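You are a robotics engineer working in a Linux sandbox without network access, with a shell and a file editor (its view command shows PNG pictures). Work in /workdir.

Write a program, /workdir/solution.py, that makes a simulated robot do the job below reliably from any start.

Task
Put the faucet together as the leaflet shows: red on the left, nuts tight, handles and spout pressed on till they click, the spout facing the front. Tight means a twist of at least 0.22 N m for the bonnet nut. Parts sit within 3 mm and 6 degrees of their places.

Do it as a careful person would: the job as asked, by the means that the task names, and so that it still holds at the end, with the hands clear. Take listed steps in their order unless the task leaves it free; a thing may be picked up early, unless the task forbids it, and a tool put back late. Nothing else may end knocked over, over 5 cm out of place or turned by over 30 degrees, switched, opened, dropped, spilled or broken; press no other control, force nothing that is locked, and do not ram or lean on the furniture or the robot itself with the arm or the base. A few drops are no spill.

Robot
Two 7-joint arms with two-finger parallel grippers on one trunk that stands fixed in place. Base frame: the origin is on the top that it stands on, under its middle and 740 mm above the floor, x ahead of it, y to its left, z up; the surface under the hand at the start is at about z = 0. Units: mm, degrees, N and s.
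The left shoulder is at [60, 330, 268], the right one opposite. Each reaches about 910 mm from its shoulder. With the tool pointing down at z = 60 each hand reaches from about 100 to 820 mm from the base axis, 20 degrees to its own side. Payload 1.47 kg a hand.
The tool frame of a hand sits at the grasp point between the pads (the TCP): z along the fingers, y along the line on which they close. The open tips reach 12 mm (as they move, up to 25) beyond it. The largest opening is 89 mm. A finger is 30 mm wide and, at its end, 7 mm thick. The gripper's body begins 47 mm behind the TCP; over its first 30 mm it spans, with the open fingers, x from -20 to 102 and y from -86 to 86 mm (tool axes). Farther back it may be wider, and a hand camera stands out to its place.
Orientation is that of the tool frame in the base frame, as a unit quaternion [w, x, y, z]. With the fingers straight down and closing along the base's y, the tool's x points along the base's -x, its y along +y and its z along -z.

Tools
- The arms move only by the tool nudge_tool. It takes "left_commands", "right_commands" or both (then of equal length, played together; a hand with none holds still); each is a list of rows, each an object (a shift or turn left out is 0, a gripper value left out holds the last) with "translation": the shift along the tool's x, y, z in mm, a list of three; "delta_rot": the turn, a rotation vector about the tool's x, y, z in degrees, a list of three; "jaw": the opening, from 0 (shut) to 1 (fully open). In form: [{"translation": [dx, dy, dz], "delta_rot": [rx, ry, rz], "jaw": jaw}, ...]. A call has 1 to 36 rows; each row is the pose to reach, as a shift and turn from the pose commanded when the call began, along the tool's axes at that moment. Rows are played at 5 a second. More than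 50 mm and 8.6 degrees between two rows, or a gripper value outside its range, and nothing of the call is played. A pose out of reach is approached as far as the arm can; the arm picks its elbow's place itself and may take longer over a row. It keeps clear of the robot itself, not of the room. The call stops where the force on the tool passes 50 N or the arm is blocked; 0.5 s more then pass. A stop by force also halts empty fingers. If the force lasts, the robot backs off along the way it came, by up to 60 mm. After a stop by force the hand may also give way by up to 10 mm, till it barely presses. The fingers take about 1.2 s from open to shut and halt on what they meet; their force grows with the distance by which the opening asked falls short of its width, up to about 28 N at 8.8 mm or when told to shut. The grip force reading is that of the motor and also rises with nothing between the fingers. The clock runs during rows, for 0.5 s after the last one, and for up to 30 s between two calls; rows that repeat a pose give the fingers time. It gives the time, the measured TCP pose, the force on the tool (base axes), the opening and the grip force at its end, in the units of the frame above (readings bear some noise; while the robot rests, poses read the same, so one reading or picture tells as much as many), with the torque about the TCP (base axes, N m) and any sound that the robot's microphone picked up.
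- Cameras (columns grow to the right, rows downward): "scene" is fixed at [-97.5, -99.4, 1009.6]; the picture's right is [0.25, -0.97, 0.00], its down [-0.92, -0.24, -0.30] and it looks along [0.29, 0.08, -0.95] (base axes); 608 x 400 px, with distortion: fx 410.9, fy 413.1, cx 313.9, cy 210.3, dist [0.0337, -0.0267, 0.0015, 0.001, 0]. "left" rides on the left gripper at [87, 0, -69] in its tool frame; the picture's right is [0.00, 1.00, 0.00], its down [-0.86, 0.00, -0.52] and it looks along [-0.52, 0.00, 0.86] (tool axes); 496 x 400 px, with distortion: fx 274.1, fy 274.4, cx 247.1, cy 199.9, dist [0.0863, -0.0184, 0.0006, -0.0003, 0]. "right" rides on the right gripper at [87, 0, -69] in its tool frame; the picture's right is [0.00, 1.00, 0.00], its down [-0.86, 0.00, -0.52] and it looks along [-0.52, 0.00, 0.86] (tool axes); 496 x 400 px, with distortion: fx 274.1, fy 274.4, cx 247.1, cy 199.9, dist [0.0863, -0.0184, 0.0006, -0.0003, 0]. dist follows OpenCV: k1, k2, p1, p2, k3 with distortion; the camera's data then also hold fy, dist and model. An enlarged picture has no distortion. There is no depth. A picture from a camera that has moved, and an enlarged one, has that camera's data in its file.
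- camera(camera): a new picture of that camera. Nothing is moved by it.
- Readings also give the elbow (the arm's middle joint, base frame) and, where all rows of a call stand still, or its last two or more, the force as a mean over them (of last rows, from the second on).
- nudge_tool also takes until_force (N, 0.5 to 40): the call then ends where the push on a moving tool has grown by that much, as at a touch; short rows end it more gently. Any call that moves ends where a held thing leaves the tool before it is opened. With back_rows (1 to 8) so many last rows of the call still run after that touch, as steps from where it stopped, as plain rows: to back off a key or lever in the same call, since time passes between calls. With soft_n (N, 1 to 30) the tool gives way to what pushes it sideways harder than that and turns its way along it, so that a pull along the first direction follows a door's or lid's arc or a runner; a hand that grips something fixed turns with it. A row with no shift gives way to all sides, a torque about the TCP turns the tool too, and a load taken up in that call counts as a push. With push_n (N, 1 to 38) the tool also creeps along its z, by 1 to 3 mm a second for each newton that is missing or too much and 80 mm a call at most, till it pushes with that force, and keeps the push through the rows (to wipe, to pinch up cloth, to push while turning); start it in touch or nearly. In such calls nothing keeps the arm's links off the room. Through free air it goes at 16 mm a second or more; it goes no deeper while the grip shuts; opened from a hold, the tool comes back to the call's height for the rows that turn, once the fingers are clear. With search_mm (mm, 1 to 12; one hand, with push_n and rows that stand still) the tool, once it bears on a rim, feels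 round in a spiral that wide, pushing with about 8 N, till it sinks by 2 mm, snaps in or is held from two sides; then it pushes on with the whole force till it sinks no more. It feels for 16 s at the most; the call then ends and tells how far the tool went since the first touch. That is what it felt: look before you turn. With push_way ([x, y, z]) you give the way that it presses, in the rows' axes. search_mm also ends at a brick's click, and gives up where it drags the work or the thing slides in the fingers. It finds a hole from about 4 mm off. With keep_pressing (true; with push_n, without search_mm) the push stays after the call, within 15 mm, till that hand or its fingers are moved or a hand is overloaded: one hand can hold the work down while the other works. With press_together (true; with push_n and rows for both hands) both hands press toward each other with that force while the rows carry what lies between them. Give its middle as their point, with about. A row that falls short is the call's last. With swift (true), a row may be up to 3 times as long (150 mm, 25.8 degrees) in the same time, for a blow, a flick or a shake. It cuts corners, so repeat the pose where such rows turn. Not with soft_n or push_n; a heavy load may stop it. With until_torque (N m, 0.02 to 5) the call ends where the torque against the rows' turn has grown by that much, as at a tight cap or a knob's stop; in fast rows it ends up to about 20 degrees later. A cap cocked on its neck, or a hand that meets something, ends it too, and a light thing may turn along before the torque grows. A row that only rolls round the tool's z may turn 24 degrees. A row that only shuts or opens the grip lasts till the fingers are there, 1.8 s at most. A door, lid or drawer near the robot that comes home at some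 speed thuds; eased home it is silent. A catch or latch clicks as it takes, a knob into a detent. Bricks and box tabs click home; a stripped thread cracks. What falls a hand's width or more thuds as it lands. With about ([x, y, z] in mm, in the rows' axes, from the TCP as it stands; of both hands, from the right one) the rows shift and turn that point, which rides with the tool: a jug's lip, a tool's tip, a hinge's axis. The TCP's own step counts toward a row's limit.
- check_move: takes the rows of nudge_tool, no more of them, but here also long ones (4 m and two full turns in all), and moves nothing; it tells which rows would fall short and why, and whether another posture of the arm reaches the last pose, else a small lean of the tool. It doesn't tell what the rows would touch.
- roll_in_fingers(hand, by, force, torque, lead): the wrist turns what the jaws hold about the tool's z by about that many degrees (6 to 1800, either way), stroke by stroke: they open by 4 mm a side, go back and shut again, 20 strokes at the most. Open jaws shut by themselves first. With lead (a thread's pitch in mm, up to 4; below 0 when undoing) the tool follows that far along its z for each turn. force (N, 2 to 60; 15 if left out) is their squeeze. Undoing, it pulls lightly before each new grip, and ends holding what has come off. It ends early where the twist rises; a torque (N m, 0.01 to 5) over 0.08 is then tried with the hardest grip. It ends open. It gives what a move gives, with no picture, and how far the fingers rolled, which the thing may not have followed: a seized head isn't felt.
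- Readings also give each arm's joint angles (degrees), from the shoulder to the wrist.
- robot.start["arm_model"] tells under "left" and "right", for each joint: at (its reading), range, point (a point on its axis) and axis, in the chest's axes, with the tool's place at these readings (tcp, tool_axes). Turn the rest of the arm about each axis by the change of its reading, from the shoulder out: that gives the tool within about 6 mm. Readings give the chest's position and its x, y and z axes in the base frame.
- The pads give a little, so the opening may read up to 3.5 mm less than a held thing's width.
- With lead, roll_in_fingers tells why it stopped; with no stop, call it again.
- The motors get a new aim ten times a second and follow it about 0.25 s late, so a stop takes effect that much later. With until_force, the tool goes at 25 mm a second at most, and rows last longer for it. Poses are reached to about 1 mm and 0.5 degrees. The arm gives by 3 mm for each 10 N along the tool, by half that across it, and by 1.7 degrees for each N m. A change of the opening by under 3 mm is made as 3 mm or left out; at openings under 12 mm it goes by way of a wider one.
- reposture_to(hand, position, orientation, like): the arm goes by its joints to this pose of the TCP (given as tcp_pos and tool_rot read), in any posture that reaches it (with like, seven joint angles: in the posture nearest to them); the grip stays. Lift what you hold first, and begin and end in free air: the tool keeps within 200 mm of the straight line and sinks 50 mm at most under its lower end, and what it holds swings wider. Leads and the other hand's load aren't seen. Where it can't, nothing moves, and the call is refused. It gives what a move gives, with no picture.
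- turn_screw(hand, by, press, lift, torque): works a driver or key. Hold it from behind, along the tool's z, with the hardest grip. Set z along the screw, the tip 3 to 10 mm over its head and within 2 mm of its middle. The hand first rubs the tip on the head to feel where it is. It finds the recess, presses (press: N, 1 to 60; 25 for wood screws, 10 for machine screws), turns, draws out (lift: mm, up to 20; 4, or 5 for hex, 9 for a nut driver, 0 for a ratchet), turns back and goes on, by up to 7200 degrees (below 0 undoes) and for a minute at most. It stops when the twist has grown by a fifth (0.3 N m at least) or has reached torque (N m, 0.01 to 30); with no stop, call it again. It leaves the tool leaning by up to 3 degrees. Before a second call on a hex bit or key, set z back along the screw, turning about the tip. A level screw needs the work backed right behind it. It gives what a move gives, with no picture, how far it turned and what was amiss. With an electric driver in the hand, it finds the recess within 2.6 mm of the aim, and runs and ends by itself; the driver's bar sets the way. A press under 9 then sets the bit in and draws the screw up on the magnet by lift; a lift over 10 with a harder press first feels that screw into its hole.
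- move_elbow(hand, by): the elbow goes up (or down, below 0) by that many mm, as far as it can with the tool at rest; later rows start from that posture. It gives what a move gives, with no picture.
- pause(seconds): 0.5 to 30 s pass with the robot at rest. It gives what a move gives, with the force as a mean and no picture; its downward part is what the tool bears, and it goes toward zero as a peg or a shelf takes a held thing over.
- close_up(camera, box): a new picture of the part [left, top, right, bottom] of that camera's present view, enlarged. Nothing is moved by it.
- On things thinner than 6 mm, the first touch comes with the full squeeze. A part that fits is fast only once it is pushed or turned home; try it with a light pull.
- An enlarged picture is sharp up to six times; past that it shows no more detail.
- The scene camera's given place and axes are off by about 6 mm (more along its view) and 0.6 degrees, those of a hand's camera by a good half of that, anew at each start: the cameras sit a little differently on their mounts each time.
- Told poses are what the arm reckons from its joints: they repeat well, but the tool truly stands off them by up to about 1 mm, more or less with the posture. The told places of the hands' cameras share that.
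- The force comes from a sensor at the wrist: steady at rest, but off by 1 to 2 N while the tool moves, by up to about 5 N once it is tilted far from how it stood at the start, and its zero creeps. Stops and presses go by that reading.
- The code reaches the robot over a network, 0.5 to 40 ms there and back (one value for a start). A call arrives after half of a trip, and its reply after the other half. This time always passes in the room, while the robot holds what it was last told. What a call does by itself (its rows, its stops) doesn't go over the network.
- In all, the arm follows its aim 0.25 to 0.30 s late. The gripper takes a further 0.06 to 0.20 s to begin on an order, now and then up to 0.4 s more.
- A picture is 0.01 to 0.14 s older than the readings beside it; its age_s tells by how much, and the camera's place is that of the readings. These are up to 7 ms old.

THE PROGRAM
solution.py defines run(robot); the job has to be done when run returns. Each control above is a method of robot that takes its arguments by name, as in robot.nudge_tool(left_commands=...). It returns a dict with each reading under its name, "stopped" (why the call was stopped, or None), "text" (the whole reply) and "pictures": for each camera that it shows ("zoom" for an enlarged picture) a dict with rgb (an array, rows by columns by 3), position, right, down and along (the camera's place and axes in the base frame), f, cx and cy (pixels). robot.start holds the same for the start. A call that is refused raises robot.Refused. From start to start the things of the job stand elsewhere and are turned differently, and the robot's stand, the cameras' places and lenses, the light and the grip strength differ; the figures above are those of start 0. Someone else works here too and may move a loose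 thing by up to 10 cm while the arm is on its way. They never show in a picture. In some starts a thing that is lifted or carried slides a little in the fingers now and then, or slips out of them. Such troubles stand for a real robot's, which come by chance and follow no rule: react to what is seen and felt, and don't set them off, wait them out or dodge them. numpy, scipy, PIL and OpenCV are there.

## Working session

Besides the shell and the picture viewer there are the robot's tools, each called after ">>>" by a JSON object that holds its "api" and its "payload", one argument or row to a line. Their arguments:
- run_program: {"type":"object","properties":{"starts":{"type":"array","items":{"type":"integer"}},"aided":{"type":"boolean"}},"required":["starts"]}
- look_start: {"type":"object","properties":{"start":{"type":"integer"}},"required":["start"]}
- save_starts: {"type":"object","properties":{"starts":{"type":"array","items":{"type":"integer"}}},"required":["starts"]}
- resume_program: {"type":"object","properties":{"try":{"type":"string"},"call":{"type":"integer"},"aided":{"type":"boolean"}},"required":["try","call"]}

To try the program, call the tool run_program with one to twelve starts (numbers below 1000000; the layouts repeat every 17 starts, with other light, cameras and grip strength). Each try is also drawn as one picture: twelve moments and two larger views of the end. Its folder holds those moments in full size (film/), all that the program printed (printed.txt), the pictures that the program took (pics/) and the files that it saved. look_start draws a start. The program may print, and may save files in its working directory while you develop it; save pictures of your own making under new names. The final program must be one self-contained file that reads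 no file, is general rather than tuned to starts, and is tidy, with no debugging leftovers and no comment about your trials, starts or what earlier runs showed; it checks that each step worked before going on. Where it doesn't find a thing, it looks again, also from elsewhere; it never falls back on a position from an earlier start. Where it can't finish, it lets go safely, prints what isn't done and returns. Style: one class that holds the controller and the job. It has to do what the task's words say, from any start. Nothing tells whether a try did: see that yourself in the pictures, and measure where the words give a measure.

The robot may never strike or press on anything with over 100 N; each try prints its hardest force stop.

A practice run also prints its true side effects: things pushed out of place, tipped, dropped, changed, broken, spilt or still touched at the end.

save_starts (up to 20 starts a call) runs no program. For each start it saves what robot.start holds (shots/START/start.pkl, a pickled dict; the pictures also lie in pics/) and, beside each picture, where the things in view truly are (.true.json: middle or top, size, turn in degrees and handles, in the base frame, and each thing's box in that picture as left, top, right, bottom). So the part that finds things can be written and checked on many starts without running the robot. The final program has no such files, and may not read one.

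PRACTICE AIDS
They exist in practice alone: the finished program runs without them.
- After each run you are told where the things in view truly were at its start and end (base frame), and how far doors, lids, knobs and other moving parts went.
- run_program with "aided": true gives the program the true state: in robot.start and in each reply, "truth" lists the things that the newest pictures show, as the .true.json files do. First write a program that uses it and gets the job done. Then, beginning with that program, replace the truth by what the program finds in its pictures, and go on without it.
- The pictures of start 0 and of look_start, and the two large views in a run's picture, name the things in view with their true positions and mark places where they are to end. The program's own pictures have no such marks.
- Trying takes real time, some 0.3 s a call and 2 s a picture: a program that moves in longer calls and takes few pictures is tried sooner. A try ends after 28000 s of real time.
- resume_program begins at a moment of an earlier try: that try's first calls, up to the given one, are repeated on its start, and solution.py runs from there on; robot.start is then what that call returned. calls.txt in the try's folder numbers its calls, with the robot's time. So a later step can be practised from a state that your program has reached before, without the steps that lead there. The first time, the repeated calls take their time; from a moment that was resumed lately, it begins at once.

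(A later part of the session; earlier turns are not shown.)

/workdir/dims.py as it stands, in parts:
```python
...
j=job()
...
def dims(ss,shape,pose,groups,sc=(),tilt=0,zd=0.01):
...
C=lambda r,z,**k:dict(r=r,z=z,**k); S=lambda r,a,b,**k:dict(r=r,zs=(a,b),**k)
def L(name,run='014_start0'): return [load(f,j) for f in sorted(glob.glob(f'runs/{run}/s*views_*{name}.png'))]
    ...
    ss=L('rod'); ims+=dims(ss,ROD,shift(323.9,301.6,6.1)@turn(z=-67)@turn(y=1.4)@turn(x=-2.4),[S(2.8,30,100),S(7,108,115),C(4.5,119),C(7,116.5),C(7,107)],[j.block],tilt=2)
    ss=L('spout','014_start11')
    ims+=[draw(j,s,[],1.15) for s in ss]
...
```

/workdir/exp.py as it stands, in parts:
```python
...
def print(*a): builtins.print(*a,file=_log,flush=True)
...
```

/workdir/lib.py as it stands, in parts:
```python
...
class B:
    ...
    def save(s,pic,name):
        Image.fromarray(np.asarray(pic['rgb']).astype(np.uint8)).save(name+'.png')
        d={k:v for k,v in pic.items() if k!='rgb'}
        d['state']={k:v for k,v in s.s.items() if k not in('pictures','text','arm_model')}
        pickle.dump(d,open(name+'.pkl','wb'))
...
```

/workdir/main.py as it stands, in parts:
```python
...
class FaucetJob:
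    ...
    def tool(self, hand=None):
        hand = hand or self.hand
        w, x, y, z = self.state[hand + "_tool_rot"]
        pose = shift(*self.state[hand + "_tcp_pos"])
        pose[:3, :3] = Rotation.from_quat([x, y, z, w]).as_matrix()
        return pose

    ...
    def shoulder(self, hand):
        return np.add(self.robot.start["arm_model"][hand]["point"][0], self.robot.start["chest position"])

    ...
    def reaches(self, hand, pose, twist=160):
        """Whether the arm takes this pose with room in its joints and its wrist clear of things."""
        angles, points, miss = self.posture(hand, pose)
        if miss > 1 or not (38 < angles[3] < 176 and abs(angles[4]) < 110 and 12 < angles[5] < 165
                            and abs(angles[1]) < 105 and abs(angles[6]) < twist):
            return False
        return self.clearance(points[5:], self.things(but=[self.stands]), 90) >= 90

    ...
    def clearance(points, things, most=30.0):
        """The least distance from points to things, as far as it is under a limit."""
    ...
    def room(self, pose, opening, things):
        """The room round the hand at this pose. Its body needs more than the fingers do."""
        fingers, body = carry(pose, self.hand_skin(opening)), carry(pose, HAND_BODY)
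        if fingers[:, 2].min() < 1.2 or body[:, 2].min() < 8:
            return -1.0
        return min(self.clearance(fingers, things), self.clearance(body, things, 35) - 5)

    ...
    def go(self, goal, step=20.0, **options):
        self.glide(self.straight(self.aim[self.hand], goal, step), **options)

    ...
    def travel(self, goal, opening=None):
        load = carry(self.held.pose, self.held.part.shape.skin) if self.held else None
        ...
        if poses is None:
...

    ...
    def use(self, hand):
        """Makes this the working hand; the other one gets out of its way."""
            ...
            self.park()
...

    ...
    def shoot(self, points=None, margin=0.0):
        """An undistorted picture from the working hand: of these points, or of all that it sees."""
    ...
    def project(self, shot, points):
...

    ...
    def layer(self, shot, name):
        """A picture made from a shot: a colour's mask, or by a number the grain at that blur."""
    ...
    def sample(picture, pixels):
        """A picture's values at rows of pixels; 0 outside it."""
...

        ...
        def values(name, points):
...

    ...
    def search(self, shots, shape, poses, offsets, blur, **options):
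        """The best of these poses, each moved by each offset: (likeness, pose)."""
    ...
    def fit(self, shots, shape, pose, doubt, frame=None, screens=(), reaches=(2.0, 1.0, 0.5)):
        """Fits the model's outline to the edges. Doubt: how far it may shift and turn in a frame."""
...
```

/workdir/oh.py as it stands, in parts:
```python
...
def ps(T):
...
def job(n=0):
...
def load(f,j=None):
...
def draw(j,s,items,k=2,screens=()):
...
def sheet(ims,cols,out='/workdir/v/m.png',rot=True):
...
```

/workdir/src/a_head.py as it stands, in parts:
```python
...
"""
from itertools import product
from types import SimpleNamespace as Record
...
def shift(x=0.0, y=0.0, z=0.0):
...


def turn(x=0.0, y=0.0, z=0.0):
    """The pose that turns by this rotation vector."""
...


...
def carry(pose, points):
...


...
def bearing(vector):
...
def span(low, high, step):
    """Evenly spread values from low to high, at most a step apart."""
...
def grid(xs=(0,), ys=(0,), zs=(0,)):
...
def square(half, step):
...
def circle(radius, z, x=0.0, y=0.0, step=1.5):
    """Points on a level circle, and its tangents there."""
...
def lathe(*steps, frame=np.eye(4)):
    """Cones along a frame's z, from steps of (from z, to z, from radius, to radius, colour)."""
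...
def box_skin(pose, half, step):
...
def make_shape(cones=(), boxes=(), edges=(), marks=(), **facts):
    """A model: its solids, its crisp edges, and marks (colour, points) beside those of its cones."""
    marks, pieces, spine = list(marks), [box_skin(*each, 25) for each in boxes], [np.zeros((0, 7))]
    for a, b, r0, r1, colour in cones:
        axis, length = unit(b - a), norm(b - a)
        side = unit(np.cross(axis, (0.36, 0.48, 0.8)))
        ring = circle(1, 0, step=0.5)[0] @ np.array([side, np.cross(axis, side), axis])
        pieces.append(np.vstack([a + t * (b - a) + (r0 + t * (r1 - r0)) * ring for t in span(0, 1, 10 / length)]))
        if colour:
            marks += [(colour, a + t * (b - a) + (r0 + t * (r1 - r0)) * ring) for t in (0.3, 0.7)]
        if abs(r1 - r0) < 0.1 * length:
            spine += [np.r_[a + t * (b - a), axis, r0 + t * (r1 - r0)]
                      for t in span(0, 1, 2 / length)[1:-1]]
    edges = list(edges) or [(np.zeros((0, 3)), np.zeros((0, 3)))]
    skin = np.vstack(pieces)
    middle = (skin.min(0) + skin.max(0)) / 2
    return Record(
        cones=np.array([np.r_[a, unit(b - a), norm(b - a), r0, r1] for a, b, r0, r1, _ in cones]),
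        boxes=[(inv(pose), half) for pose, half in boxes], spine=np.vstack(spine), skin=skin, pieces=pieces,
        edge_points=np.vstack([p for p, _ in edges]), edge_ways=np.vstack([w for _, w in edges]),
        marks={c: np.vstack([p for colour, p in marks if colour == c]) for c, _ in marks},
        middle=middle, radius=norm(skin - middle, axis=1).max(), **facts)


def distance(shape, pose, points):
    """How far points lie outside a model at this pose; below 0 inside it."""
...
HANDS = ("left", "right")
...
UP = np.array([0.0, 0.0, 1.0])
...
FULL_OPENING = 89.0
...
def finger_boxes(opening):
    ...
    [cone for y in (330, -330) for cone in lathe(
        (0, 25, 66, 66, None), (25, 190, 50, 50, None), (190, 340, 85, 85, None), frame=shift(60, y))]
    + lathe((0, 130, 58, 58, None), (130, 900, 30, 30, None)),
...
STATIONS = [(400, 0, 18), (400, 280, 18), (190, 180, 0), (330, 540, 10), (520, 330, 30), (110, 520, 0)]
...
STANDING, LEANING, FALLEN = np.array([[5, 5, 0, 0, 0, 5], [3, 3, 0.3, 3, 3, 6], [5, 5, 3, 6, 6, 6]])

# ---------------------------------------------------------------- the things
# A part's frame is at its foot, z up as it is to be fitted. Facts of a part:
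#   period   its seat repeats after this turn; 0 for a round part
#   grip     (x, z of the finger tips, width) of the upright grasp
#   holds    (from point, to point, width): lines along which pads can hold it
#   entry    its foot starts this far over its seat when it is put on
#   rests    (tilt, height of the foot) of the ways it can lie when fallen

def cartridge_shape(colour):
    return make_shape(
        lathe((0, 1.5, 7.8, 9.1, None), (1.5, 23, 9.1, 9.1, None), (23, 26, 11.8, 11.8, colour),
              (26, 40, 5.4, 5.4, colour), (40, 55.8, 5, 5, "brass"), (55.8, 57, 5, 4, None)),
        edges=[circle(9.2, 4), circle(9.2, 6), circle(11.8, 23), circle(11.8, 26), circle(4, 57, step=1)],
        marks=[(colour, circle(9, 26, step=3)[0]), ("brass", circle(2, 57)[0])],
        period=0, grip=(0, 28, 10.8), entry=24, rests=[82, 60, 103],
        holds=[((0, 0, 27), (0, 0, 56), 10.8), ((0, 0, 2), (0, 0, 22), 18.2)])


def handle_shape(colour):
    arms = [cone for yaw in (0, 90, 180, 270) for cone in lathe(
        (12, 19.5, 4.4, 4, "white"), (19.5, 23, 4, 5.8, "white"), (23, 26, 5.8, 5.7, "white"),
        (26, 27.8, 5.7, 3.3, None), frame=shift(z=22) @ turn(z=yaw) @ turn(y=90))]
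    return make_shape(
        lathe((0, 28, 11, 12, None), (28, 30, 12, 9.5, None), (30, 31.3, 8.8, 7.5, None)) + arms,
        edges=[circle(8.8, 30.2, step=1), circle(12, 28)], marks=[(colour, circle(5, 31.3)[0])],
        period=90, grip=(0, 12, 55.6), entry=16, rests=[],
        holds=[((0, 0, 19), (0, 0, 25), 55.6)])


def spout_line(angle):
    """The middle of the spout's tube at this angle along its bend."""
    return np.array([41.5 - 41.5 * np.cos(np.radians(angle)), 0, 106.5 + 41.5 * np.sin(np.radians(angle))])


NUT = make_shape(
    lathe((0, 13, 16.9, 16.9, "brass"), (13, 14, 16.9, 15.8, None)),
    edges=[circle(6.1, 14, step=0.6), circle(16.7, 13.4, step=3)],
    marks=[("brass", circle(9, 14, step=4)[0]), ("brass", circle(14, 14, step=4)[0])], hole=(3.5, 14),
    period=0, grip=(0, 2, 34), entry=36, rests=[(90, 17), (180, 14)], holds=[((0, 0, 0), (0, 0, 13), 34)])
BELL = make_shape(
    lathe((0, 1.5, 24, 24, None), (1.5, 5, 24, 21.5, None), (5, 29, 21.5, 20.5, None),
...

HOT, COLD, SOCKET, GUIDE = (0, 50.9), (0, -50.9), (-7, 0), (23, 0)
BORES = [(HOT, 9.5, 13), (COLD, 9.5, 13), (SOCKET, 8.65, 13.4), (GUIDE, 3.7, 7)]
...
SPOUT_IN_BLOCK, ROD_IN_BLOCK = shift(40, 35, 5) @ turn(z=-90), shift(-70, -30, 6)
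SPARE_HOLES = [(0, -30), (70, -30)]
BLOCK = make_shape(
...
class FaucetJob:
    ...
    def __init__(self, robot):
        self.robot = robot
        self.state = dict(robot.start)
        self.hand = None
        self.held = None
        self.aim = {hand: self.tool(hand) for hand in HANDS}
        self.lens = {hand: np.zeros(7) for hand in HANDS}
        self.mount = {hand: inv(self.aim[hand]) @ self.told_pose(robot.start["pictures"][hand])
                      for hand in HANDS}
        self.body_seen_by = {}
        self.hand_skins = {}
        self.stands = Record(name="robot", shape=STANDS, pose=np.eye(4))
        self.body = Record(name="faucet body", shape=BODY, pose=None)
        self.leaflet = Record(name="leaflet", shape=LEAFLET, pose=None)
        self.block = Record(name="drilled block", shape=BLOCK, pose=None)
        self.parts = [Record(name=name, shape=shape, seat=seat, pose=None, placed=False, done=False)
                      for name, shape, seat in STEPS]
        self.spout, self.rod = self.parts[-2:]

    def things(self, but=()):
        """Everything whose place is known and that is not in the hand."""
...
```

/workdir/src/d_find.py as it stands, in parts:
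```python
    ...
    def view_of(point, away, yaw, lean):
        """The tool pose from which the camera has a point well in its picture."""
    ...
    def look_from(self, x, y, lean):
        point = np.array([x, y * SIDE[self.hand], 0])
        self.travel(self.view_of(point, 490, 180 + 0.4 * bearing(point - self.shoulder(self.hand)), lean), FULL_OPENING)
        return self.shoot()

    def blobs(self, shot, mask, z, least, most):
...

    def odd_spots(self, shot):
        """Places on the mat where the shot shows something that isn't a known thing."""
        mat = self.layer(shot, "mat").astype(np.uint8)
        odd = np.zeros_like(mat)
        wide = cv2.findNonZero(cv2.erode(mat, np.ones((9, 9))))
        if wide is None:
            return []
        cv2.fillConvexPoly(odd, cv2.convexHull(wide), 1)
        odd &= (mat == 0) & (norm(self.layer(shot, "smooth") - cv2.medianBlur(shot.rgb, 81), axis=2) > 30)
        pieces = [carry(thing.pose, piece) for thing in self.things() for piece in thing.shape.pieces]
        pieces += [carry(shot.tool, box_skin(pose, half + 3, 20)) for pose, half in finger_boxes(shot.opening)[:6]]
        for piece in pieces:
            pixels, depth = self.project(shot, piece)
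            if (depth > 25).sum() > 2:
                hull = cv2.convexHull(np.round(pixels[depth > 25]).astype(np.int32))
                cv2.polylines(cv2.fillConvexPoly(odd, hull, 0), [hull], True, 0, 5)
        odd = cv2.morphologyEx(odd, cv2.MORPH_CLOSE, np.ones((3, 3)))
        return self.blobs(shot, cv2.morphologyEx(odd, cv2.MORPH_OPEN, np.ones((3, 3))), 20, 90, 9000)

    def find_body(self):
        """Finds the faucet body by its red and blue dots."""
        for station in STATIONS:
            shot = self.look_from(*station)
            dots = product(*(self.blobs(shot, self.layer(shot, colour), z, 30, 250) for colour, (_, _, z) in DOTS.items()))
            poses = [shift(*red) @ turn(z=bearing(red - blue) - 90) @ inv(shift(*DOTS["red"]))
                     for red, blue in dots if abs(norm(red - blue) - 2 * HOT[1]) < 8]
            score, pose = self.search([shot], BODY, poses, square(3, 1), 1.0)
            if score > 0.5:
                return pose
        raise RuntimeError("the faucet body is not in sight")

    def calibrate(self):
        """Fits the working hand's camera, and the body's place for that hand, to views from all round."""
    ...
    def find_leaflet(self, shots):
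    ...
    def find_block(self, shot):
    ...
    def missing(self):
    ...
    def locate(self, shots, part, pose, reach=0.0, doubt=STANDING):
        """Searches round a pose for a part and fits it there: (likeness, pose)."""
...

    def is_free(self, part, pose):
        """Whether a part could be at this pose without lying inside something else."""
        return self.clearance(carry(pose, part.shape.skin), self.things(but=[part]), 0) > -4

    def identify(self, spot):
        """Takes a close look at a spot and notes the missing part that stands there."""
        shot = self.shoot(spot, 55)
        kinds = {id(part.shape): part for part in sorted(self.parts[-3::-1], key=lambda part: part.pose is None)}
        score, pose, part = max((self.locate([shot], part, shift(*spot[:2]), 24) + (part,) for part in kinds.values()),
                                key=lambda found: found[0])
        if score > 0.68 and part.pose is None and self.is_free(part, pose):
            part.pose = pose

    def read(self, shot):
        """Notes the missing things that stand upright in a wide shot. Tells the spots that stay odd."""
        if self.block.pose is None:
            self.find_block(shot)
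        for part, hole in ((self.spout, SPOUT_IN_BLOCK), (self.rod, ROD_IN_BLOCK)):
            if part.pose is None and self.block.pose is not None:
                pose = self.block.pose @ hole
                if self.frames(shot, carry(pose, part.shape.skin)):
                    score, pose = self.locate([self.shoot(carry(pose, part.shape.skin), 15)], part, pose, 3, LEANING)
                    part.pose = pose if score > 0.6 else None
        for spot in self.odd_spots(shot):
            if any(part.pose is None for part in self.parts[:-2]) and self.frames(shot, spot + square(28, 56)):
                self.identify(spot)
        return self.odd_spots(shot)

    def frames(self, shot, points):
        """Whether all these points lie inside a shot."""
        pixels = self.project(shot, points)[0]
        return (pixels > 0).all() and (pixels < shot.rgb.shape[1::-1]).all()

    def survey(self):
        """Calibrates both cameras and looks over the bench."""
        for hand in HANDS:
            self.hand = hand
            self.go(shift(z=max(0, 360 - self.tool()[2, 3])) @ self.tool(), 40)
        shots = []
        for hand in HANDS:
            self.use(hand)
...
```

View /workdir/v/m.png

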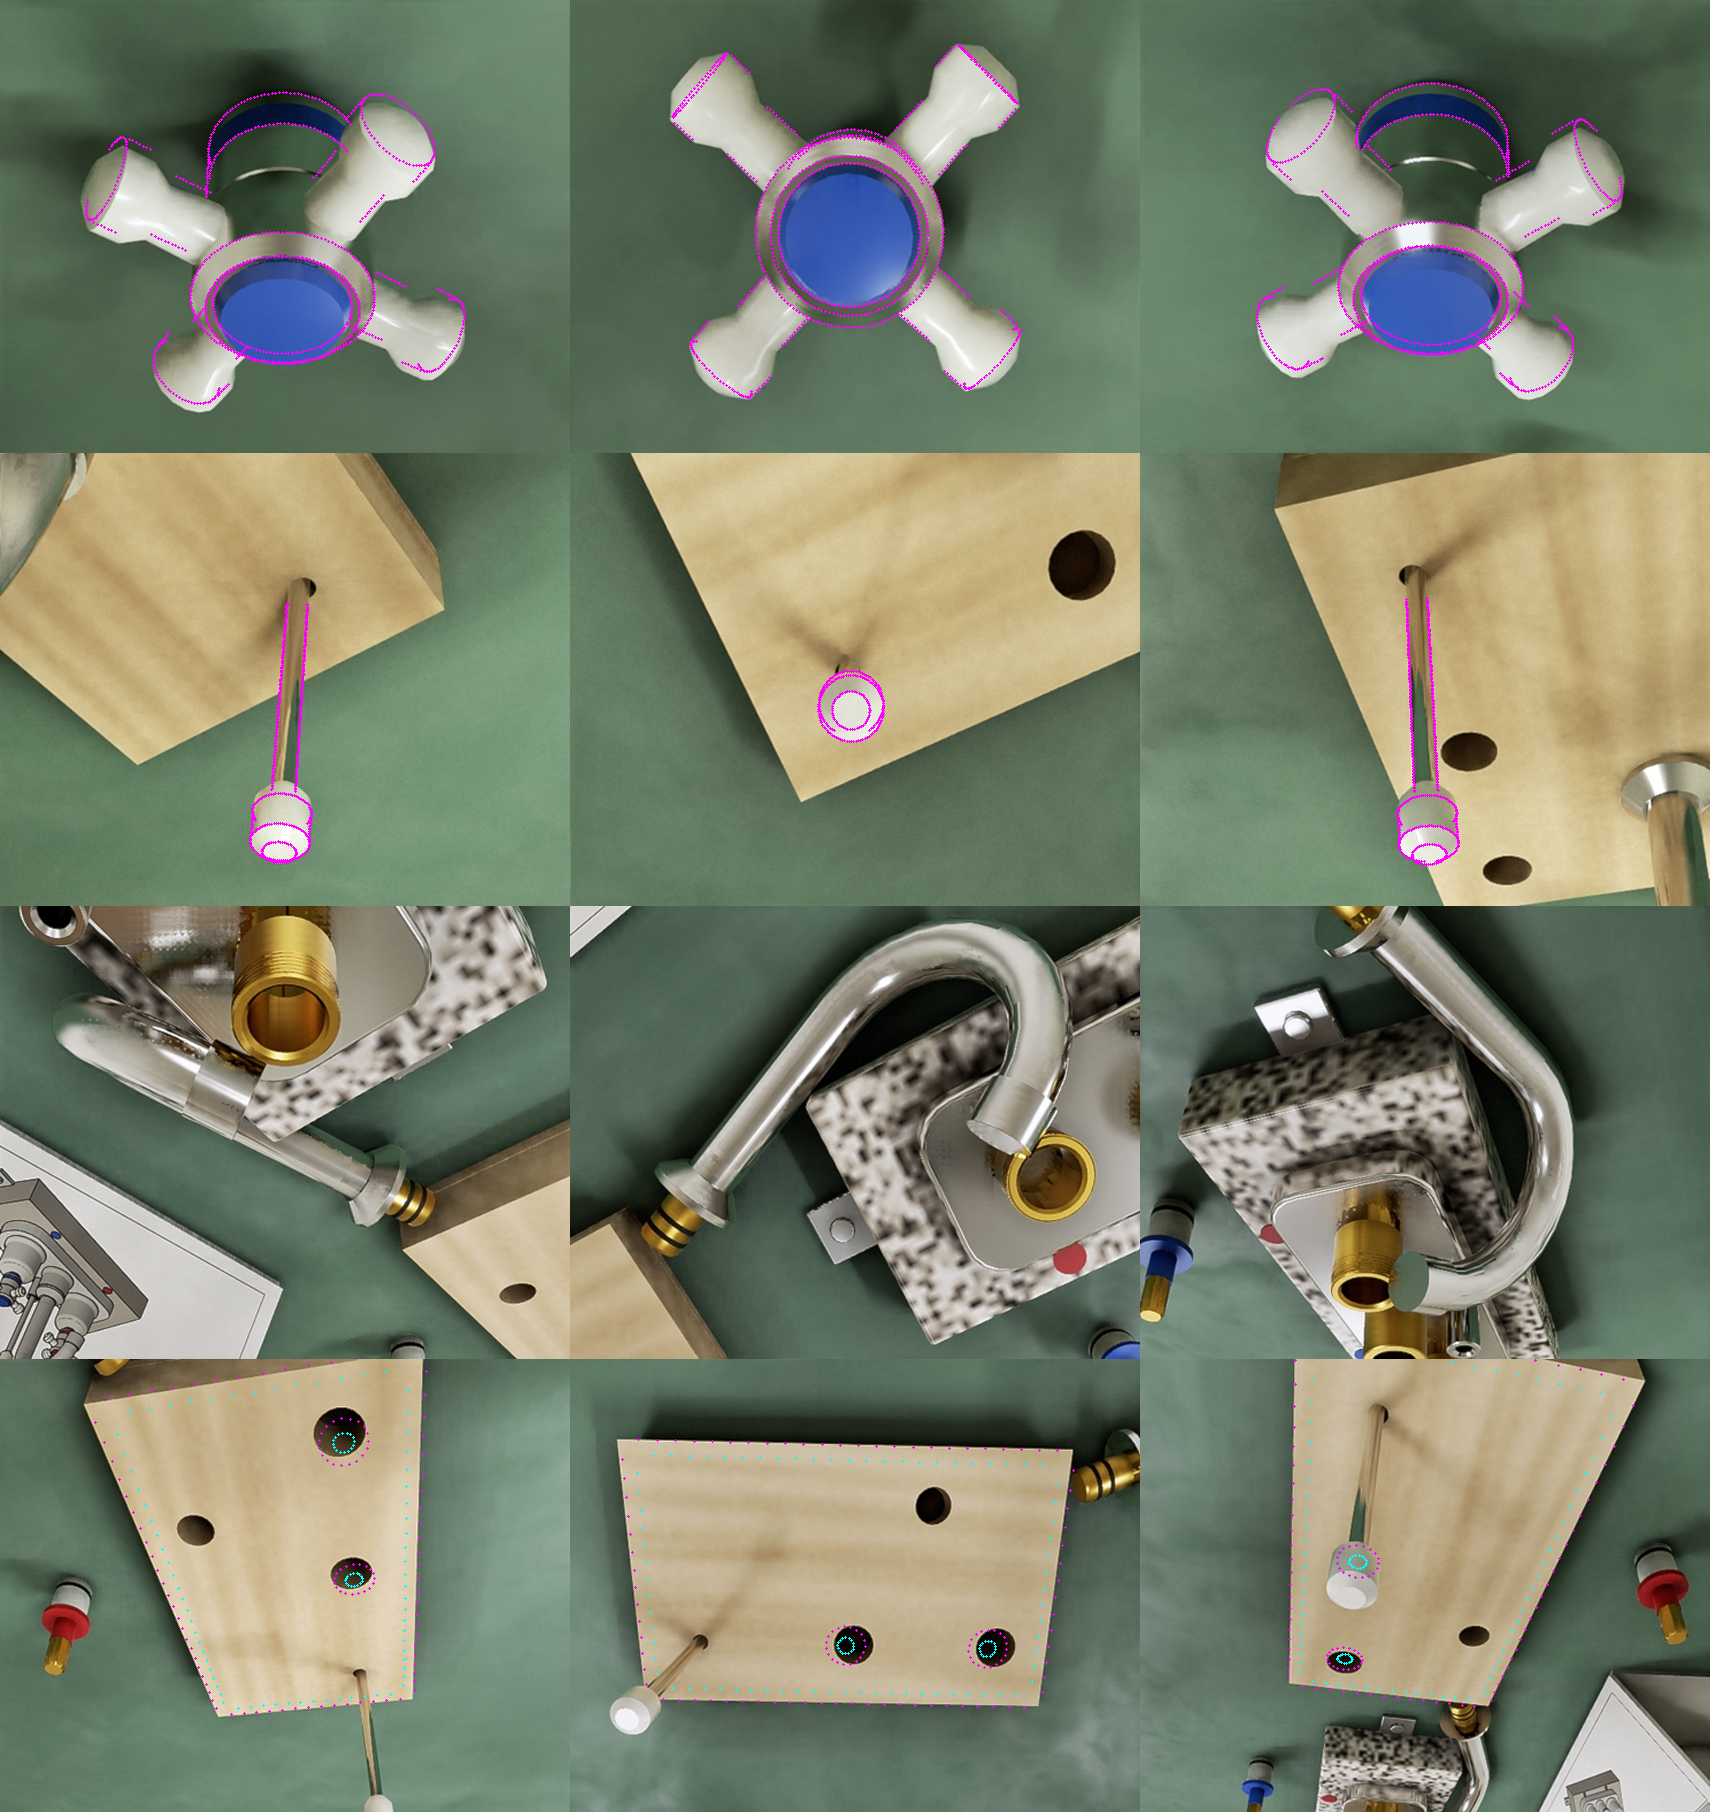

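```bash
cd /workdir
python3 - <<'EOF'
a=open('/workdir/src/a_head.py').read()
i=a.index('# ---------------------------------------------------------------- the things'); k=a.index('HOT, COLD, SOCKET')
a=a[:i]+'''# ---------------------------------------------------------------- the things
# A part's frame is at its foot, z up as it is to be fitted. Facts of a part:
#   period   it looks the same after this turn; 0 for a round part
#   hole     (radius, z) of a spot that is dark while it stands free
#   key      (colour, z) of the piece by which it is noticed when it has fallen
#   rests    the tilts at which it may then lie
#   grip     (x, z of the finger tips, width) of the upright grasp
#   holds    (point, direction, width) of the pieces by which a fallen one is taken
#   entry    its foot starts this far over its seat when it is put on

def cartridge_shape(colour):
    return make_shape(
        lathe((0, 1.4, 7.8, 9.05, None), (1.4, 24, 9.05, 9.05, None), (24, 26.7, 11.85, 11.85, colour),
              (26.7, 40, 5.4, 5.4, colour), (40, 55.5, 5.05, 5.05, "brass"), (55.5, 56.7, 5, 4, None)),
        edges=[circle(9.2, 5.1), circle(9.2, 7.8), circle(11.9, 24), circle(11.85, 26.7, step=1),
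               circle(4, 56.7, step=0.7)],
        marks=[(colour, circle(9, 26.7, step=3)[0]), ("brass", circle(2, 56.7)[0])],
        period=0, key=(colour, 28), rests=[0, 60, 72, 83, 94, 105], grip=(0, 29, 10.8), entry=24,
        holds=[((0, 0, z), UP, width) for z, width in ((14, 18.1), (36, 10.8), (46, 10.1))])


def handle_shape(colour):
    arms = [cone for yaw in (0, 90, 180, 270) for cone in lathe(
        (12, 19.5, 4, 4, "white"), (19.5, 22, 4, 5.6, "white"), (22, 26.2, 5.6, 5.6, "white"),
        (26.2, 27.8, 5.6, 2.5, None), frame=shift(z=24.5) @ turn(z=yaw) @ turn(y=90))]
    return make_shape(
        lathe((0, 16, 10.6, 10.6, None), (16, 29, 10.6, 12, None), (29, 31.1, 12, 10, None)) + arms,
        edges=[circle(10, 31.1, step=1), circle(12, 29.1), circle(10.6, 6.9)],
        marks=[(colour, circle(5, 31.3)[0]), (colour, circle(10.6, 5, step=3)[0])],
        period=90, key=("white", 24), rests=[0, 45, 58, 70, 168, 180], grip=(0, 14, 55.6), entry=16,
        holds=[((0, 0, 24.5), UP, 55.6)])


def spout_line(angle):
    """The middle of the spout's tube at this angle along its bend."""
    return carry(shift(41.5, 0, 106.5) @ turn(y=angle), (-41.5, 0, 0))


NUT = make_shape(
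    lathe((0, 13, 17.1, 17.1, "brass"), (13, 14, 17.1, 16, None)),
    edges=[circle(6.1, 14, step=0.5), circle(16, 14, step=3), circle(17.1, 0.5, step=3)],
    marks=[("brass", circle(9, 14, step=4)[0]), ("brass", circle(14, 14, step=4)[0])],
    period=0, hole=(3.5, 14), key=("brass", 8), rests=[0, 30, 60, 90, 120, 150, 180], grip=(0, 3, 34), entry=36,
    holds=[((0, 0, 7), UP, 34)])
BELL = make_shape(
    lathe((0, 1.5, 24, 24, None), (1.5, 5, 24, 21.5, None), (5, 28, 21.5, 21, None),
          (28, 34, 21, 16.5, None), (34, 37, 16.5, 7, None)),
    edges=[circle(6.72, 37, step=0.5), circle(20.35, 29.5, step=3), circle(24.1, 0.2, step=5)],
    marks=[("plain", circle(11, 36, step=4)[0]), ("plain", circle(15, 34.6, step=4)[0])],
    period=0, hole=(4, 37), key=("odd", 20), rests=[0, 84, 96, 165, 180], grip=(0, 16, 41.6), entry=58,
    holds=[((0, 0, 17), UP, 42)])
COLLAR = make_shape(
    lathe((0, 1.5, 19.5, 19.5, None), (1.5, 4, 19.5, 17.5, None), (4, 23.7, 17.5, 17, None)),
    edges=[circle(14.1, 23.7), circle(17, 23.7), circle(19.5, 0.1, step=3), circle(14.1, 0, step=3)],
    period=0, hole=(10, 23.7), key=("odd", 12), rests=[0, 96, 180], grip=(0, 14.5, 34.4), entry=24,
    holds=[((0, 0, 14), UP, 34.6)])
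STEM = lathe((0, 1.5, 6.8, 8.2, None), (1.5, 23, 8.2, 8.2, "brass"), (23, 26, 16.3, 16.3, None),
             (26, 33, 16.3, 10, None), (33, 106.5, 8.8, 8.8, None))
STEM_EDGES = [circle(16.3, 23, step=2), circle(16.3, 26, step=2)]
SPOUT = make_shape(
    STEM + [(spout_line(a), spout_line(a + 12), 8.8, 8.8, None) for a in range(0, 168, 12)]
    + lathe((0, 14, 10.5, 10.5, None), frame=shift(*spout_line(168)) @ turn(y=168)),
    edges=STEM_EDGES, stem=make_shape(STEM, edges=STEM_EDGES),
    period=360, key=("brass", 11), rests=range(54, 110, 6), grip=(41.5, 130, 17.6), entry=24,
    holds=[((0, 0, z), UP, 17.6) for z in (95, 80, 65, 50)]
    + [(spout_line(a), carry(turn(y=a), UP), 17.6) for a in (15, 40, 65, 90)])
ROD = make_shape(
    lathe((0, 104, 2.95, 2.95, None), (104, 107, 4, 7, None), (107, 116.3, 7, 7, "white"), (116.3, 119.2, 7, 4, "white")),
    edges=[circle(2.95, 0, step=0.7), circle(7, 116.3, step=0.7), circle(4, 119.2, step=1)],
    period=0, key=("white", 112), rests=range(60, 112, 7), grip=(0, 100, 14), entry=24,
    holds=[((0, 0, 112), UP, 14), ((0, 0, 80), UP, 6)])

'''+a[k:]
a=a.replace("SPARE_HOLES = [(0, -30), (70, -30)]","SPARE_HOLES = [(5, -30), (75, -30)]")
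a=a.replace("for t in span(0, 1, 2 / length)[1:-1]]","for t in span(0, 1, 1.5 / length)[1:-1]]")
a=a.replace("(0, 25, 66, 66, None), (25, 190, 50, 50, None)","(0, 20, 67, 67, None), (20, 190, 50, 50, None)")
open('/workdir/src/a_head.py','w').write(a)

d=open('/workdir/src/d_find.py').read()
i=d.index('    def odd_spots'); k=d.index('    def find_body')
d=d[:i]+'''    def oddities(self, shot, known):
        """A mask of what stands out from the mat and is neither a finger nor one of the known things."""
        mat = self.layer(shot, "mat").astype(np.uint8)
        odd = np.zeros_like(mat)
        wide = cv2.findNonZero(cv2.erode(mat, np.ones((9, 9))))
        if wide is not None:
            cv2.fillConvexPoly(odd, cv2.convexHull(wide), 1)
        odd &= mat == 0
        pieces = [carry(thing.pose, piece) for thing in known for piece in thing.shape.pieces]
        pieces += [carry(shot.tool, box_skin(pose, half + 2, 20)) for pose, half in finger_boxes(shot.opening)]
        for piece in pieces:
            pixels, depth = self.project(shot, piece)
            if (depth > 25).sum() > 2:
                hull = cv2.convexHull(np.round(pixels[depth > 25]).astype(np.int32))
                cv2.polylines(cv2.fillConvexPoly(odd, hull, 0), [hull], True, 0, 5)
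        return cv2.morphologyEx(odd, cv2.MORPH_OPEN, np.ones((3, 3))).astype(np.float32)

    def spots(self, shots, colour, heights, size, least):
        """Free places over the bench at which the shots show a patch of a colour, the plainest first."""
        points = grid(span(-30, 730, 4), span(-800, 800, 4), heights).reshape(401, -1, 3)
        votes, views = 0, 0
        for shot in shots:
            mask = self.oddities(shot, self.things()) if colour == "odd" else self.layer(shot, colour)
            if colour == "white":
                mask = mask * self.oddities(shot, self.things(but=[self.block]))
            pixels = self.project(shot, points)[0]
            votes += self.sample(cv2.GaussianBlur(mask, (0, 0), size * shot.f / shot.pose[2, 3]), pixels)
            views += self.sample(np.ones_like(mask), pixels)
        votes = votes / np.maximum(views, min(len(shots), 3))
        points, votes, found = points[votes > least], votes[votes > least], []
        for thing in self.things():
            votes[distance(thing.shape, thing.pose, points) < 4] = 0
        while votes.any():
            found.append(points[votes.argmax()])
            votes[norm((points - found[-1])[:, :2], axis=1) < 30] = 0
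        return found

'''+d[k:]
i=d.index('    def is_free'); 
d=d[:i]+'''    def is_free(self, part, pose):
        """Whether a part could be at this pose without lying inside something else."""
        cones = part.shape.cones
        cores = carry(pose, cones[:, :3] + cones[:, 3:6] * cones[:, 6:7] / 2)
        return self.clearance(cores, self.things(but=[part]), 0) > -2

    def identify(self, spot):
        """Takes a close look at a spot and notes the missing part that stands there."""
        shot = self.shoot(spot, 55)
        kinds = {id(part.shape): part for part in sorted(self.parts[-3::-1], key=lambda part: part.pose is None)}
        score, pose, part = max((self.locate([shot], part, shift(*spot[:2]), 24) + (part,) for part in kinds.values()),
                                key=lambda found: found[0])
        if score > 0.66 and part.pose is None and self.is_free(part, pose):
            part.pose = pose

    def find_in_block(self, part, shot):
        pose = self.block.pose @ part.stand
        if self.frames(shot, carry(pose, part.shape.skin)):
            close = self.shoot(carry(pose, part.shape.skin), 15)
            leans = [pose @ turn(*lean) for lean in square(3, 1)]
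            pose = self.search([close], part.shape, leans, square(2, 1), 1.0, screens=[self.block])[1]
            score, pose = self.locate([close], part, pose, 1.5, LEANING)
            part.pose = pose if score > 0.55 else None

    def frames(self, shot, points):
        """Whether all these points lie inside a shot."""
        pixels = self.project(shot, points)[0]
        return (pixels > 0).all() and (pixels < shot.rgb.shape[1::-1]).all()

    def glance(self):
        """A wide shot. It forgets loose things that have left their places, and notes those that stand in it."""
        shot = self.shoot()
        for thing in [self.block] + [part for part in self.parts if not part.placed]:
            if thing.pose is not None:
                pixels = self.project(shot, carry(thing.pose, thing.shape.skin[None]))[0]
                if self.sample(self.layer(shot, "mat"), pixels).mean() > 0.93:
                    thing.pose = None
        if self.missing():
            self.find_block(shot)
        for part in (self.spout, self.rod):
            if part.pose is None and self.block.pose is not None:
                self.find_in_block(part, shot)
        if self.leaflet.pose is None:
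            self.find_leaflet([shot])
        for spot in self.spots([shot], "odd", [20], 8, 0.3)[:14]:
            if any(part.pose is None for part in self.parts[:-2]) and self.frames(shot, spot + square(25, 50)):
                self.identify(spot)
        return shot

    def circle_round(self, point, away):
        """Takes a hand to views of a point from three sides, and yields at each."""
        def views(hand):
            ahead = 180 + bearing(point - self.shoulder(hand))
            for yaw in (-75, 0, 75):
                poses = (self.view_of(point, away, ahead + yaw, lean) for lean in (-5, 12, -22, 30))
                yield from islice((pose for pose in poses if self.reaches(hand, pose)
                                   and self.room(pose, FULL_OPENING, self.things()) > 25), 1)

        self.use(max(HANDS, key=lambda hand: (len(list(views(hand))), hand == self.hand)))
        for view in views(self.hand):
            self.travel(view, FULL_OPENING)
            yield

    def fallen_pose(self, shots, part, spot):
        """The likeliest pose of a fallen part whose key piece is near a spot: (likeness, pose)."""
        shape, (colour, key_z) = part.shape, part.shape.key
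        core, screens = getattr(shape, "stem", shape), self.things(but=[part, self.stands])
        reach = 14 if shape.radius < 45 else 6
        offsets = grid(span(-reach, reach, 2), span(-reach, reach, 2), span(-10, 10, 2.5))
        found = []
        for tilt, spin in product(shape.rests, range(0, 90, 15) if shape.period == 90 else [0]):
            yaws = range(0, 360, 12 if shape.radius < 45 else 5) if tilt % 180 else [0]
            lying = turn(y=tilt) @ turn(z=spin) @ shift(z=-key_z)
            z = max(spot[2], 10 - carry(lying, core.skin)[:, 2].min())
            poses = [shift(spot[0], spot[1], z) @ turn(z=yaw) @ lying for yaw in yaws]
            found.append(self.search(shots, core, poses, offsets, 1.5))
        best = (0.0, None)
        for _, pose in sorted(found, key=lambda each: -each[0])[:4]:
            pose = self.fit(shots, core, pose, FALLEN, screens=screens)
            if core is not shape:
                pose = self.search(shots, shape, [pose @ turn(z=roll) for roll in range(0, 360, 3)], grid(), 1.5)[1]
            best = max(best, self.locate(shots, part, pose, doubt=FALLEN), key=lambda each: each[0])
        return best

    def find_fallen(self, shots):
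        """Looks from three sides at the places where the wide shots hint at a missing part."""
        for part in self.missing()[::-1]:
            shape = part.shape
            small = shape.radius < 45
            for spot in self.spots(shots, shape.key[0], span(8, 72, 8), 7 if small else 3, 0.25)[:3]:
                close = [self.shoot(spot, shape.radius * (1 if small else 1.7) + 20) for _ in self.circle_round(spot, 330)]
                score, pose = self.fallen_pose(close, part, spot) if len(close) > 1 else (0, None)
                if score > 0.55 and self.is_free(part, pose):
                    part.pose = pose
                    break

    def look_round(self, stations):
        shots = []
        for station in stations:
            self.look_from(*station)
            shots.append(self.glance())
        return shots

    def seek(self, part, near):
        """Finds a part again: first round the place where it was, then all over the bench."""
        part.pose = None
        shots = []
        for _ in self.circle_round(np.array([near[0], near[1], 0]), 420):
            shots.append(self.glance())
            if part.pose is not None:
                return
        self.find_fallen(shots)
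        for hand in sorted(HANDS, key=lambda hand: hand != self.hand):
            if part.pose is None:
                self.use(hand)
                self.find_fallen(self.look_round(STATIONS))
        if part.pose is None:
            raise RuntimeError("it is not in sight")

    def survey(self):
        """Calibrates both cameras and looks over the bench."""
        for hand in HANDS:
            self.hand = hand
            self.go(shift(z=max(0, 360 - self.tool()[2, 3])) @ self.tool(), 40)
        shots = []
        for hand in HANDS:
            self.use(hand)
            self.calibrate()
            shots += self.look_round(STATIONS[:4])
            self.find_leaflet(shots)
        self.find_fallen(shots)
'''
d=d.replace("""lean), FULL_OPENING)
        return self.shoot()
""","""lean), FULL_OPENING)
""").replace("            shot = self.look_from(*station)\n","            self.look_from(*station)\n            shot = self.shoot()\n")
open('/workdir/src/d_find.py','w').write(d)
a=open('/workdir/src/a_head.py').read()
a=a.replace("from itertools import product","from itertools import islice, product")
a=a.replace("seat=seat, pose=None, placed=False, done=False)","seat=seat, stand=None, pose=None, placed=False, done=False)")
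a=a.replace("        self.spout, self.rod = self.parts[-2:]\n","        self.spout, self.rod = self.parts[-2:]\n        self.spout.stand, self.rod.stand = SPOUT_IN_BLOCK, ROD_IN_BLOCK\n")
open('/workdir/src/a_head.py','w').write(a)
EOF
cat > t1.py <<'EOF'
from dims import *
print([(p.name,round(p.shape.radius)) for p in j.parts])
A=[shift(z=24.5)@turn(z=y)@turn(y=90) for y in (0,90,180,270)]
ims=dims(L('handle'),j.parts[8].shape,shift(343.5,-281.4,.5)@turn(z=-33.3),[C(12,29),C(10,31.1),C(10.6,6.9),S(3.9,13,18,frames=A),S(5.6,22.5,25.5,frames=A),C(5.5,26.3,frames=A),S(10.6,1,14),S(11.5,18,27)])
ss=L('spout','014_start11'); j.block.pose=shift(355,341)@turn(z=-90); j.parts[5].pose=None
wide=[load(f) for f in sorted(glob.glob('runs/014_start11/s*look_from.png'))]
t=time.time(); sp=j.spots(wide,'brass',span(8,72,8),3,0.25); print(sp,time.time()-t)
t=time.time(); sc,pose=j.fallen_pose(ss,j.spout,sp[0]); print(sc,ps(pose),time.time()-t)
ims+=[draw(j,s,[(SPOUT,pose)],1.15) for s in ss]
np.save('v/sp.npy',pose)
N=[shift(*spout_line(168))@turn(y=168)]
ims+=dims(ss,SPOUT,pose,[S(8.2,2,22),C(16.3,23),C(16.3,26),C(8.2,1.5),C(8.2,6),C(8.2,8.5),C(8.2,13),C(8.2,15.5),S(8.8,35,104),S(10.5,1,13,frames=N),C(10.5,0,frames=N),C(10.5,14,frames=N)]+[S(8.8,-2,2,frames=[shift(*spout_line(a))@turn(y=a)]) for a in (30,60,90,120,150)],[j.body],tilt=2,zd=2)
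sheet(ims,3,rot=False)
EOF
python3 t1.py
```

```text
[('hot cartridge', 29), ('cold cartridge', 29), ('hot bonnet nut', 18), ('cold bonnet nut', 18), ('hot trim bell', 30), ('cold trim bell', 30), ('spout collar', 23), ('hot handle', 30), ('cold handle', 30), ('spout', 91), ('lift rod', 60)]
[343.8,-281.4,0.4][0.0,0.0,-33.3] [ 0.23  0.   -0.05 -0.14  0.05  0.17 -0.08 -0.05 -0.12]
    {'r': 11.99, 'z': 29.08} [0.68, 0.76, 0.69]
    {'r': 9.98, 'z': 31.17} [0.85, 0.73, 0.87]
    {'r': 10.46, 'z': 7.0} [0.74, 0.53, 0.77]
    {'r': 3.84, 'zs': (13, 18), 'dh': -0.45} [0.44, 0.92, 0.46]
    {'r': 5.39, 'zs': (22.5, 25.5), 'dh': -0.44} [0.65, 0.92, 0.72]
    {'r': 5.35, 'z': 26.06, 'dh': -0.39} [0.51, 0.63, 0.52]
    {'r': 10.36, 'zs': (1, 14)} [0.31, 0.0, 0.46]
    {'r': 11.59, 'zs': (18, 27)} [0.47, 0.0, 0.38]
[array([362.,  56.,  72.]), array([366., 104.,  72.]), array([406., 228.,  32.]), array([ 270., -120.,   24.]), array([ 246., -224.,   24.]), array([366.,   8.,  72.]), array([330., 336.,  32.]), array([282., -92.,  72.]), array([ 262., -196.,   64.]), array([478., 360.,  32.]), array([330., 268.,  32.]), array([470., 328.,  72.]), array([390., 300.,  32.]), array([334., 304.,  72.]), array([402., 196.,  72.]), array([278.,  96.,  64.]), array([378., -20.,  48.])] 0.6702818870544434
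0.11904983309922944 [376.5,54.7,59.1][75.8,29.7,-150.5] 36.503281116485596
[376.2,55.1,59.1][75.6,29.7,-150.5] [-0.05  0.01 -0.02  0.06  0.01 -0.02 -0.01 -0.02  0.04]
    {'r': 8.42, 'zs': (2, 22)} [0.01, 0.0, 0.86]
    {'r': 17.78, 'z': 23.12} [0.0, 0.1, 0.0]
    {'r': 16.31, 'z': 25.0} [0.0, 0.07, 0.0]
    {'r': 9.01, 'z': 2.36} [0.01, 0.0, 0.26]
    {'r': 9.01, 'z': 5.81} [0.11, 0.0, 0.41]
    {'r': 8.32, 'z': 9.54} [0.0, 0.0, 0.36]
    {'r': 8.4, 'z': 13.11} [0.05, 0.01, 0.26]
    {'r': 8.93, 'z': 15.56} [0.18, 0.0, 0.25]
    {'r': 9.11, 'zs': (35, 104)} [0.03, 0.09, 0.15]
    {'r': 10.5, 'zs': (1, 13)} [0.0, 0.0, 0.0]
    {'r': 10.5, 'z': 0.0} [0.0, 0.0, 0.0]
    {'r': 10.5, 'z': 14.0} [0.0, 0.0, 0.0]
    {'r': 8.8, 'zs': (-2, 2)} [0.0, 0.0, 0.0]
    {'r': 8.8, 'zs': (-2, 2)} [0.0, 0.0, 0.0]
    {'r': 8.8, 'zs': (-2, 2)} [0.0, 0.0, 0.0]
    {'r': 8.8, 'zs': (-2, 2)} [0.0, 0.0, 0.0]
    {'r': 8.8, 'zs': (-2, 2)} [0.0, 0.0, 0.0]
```

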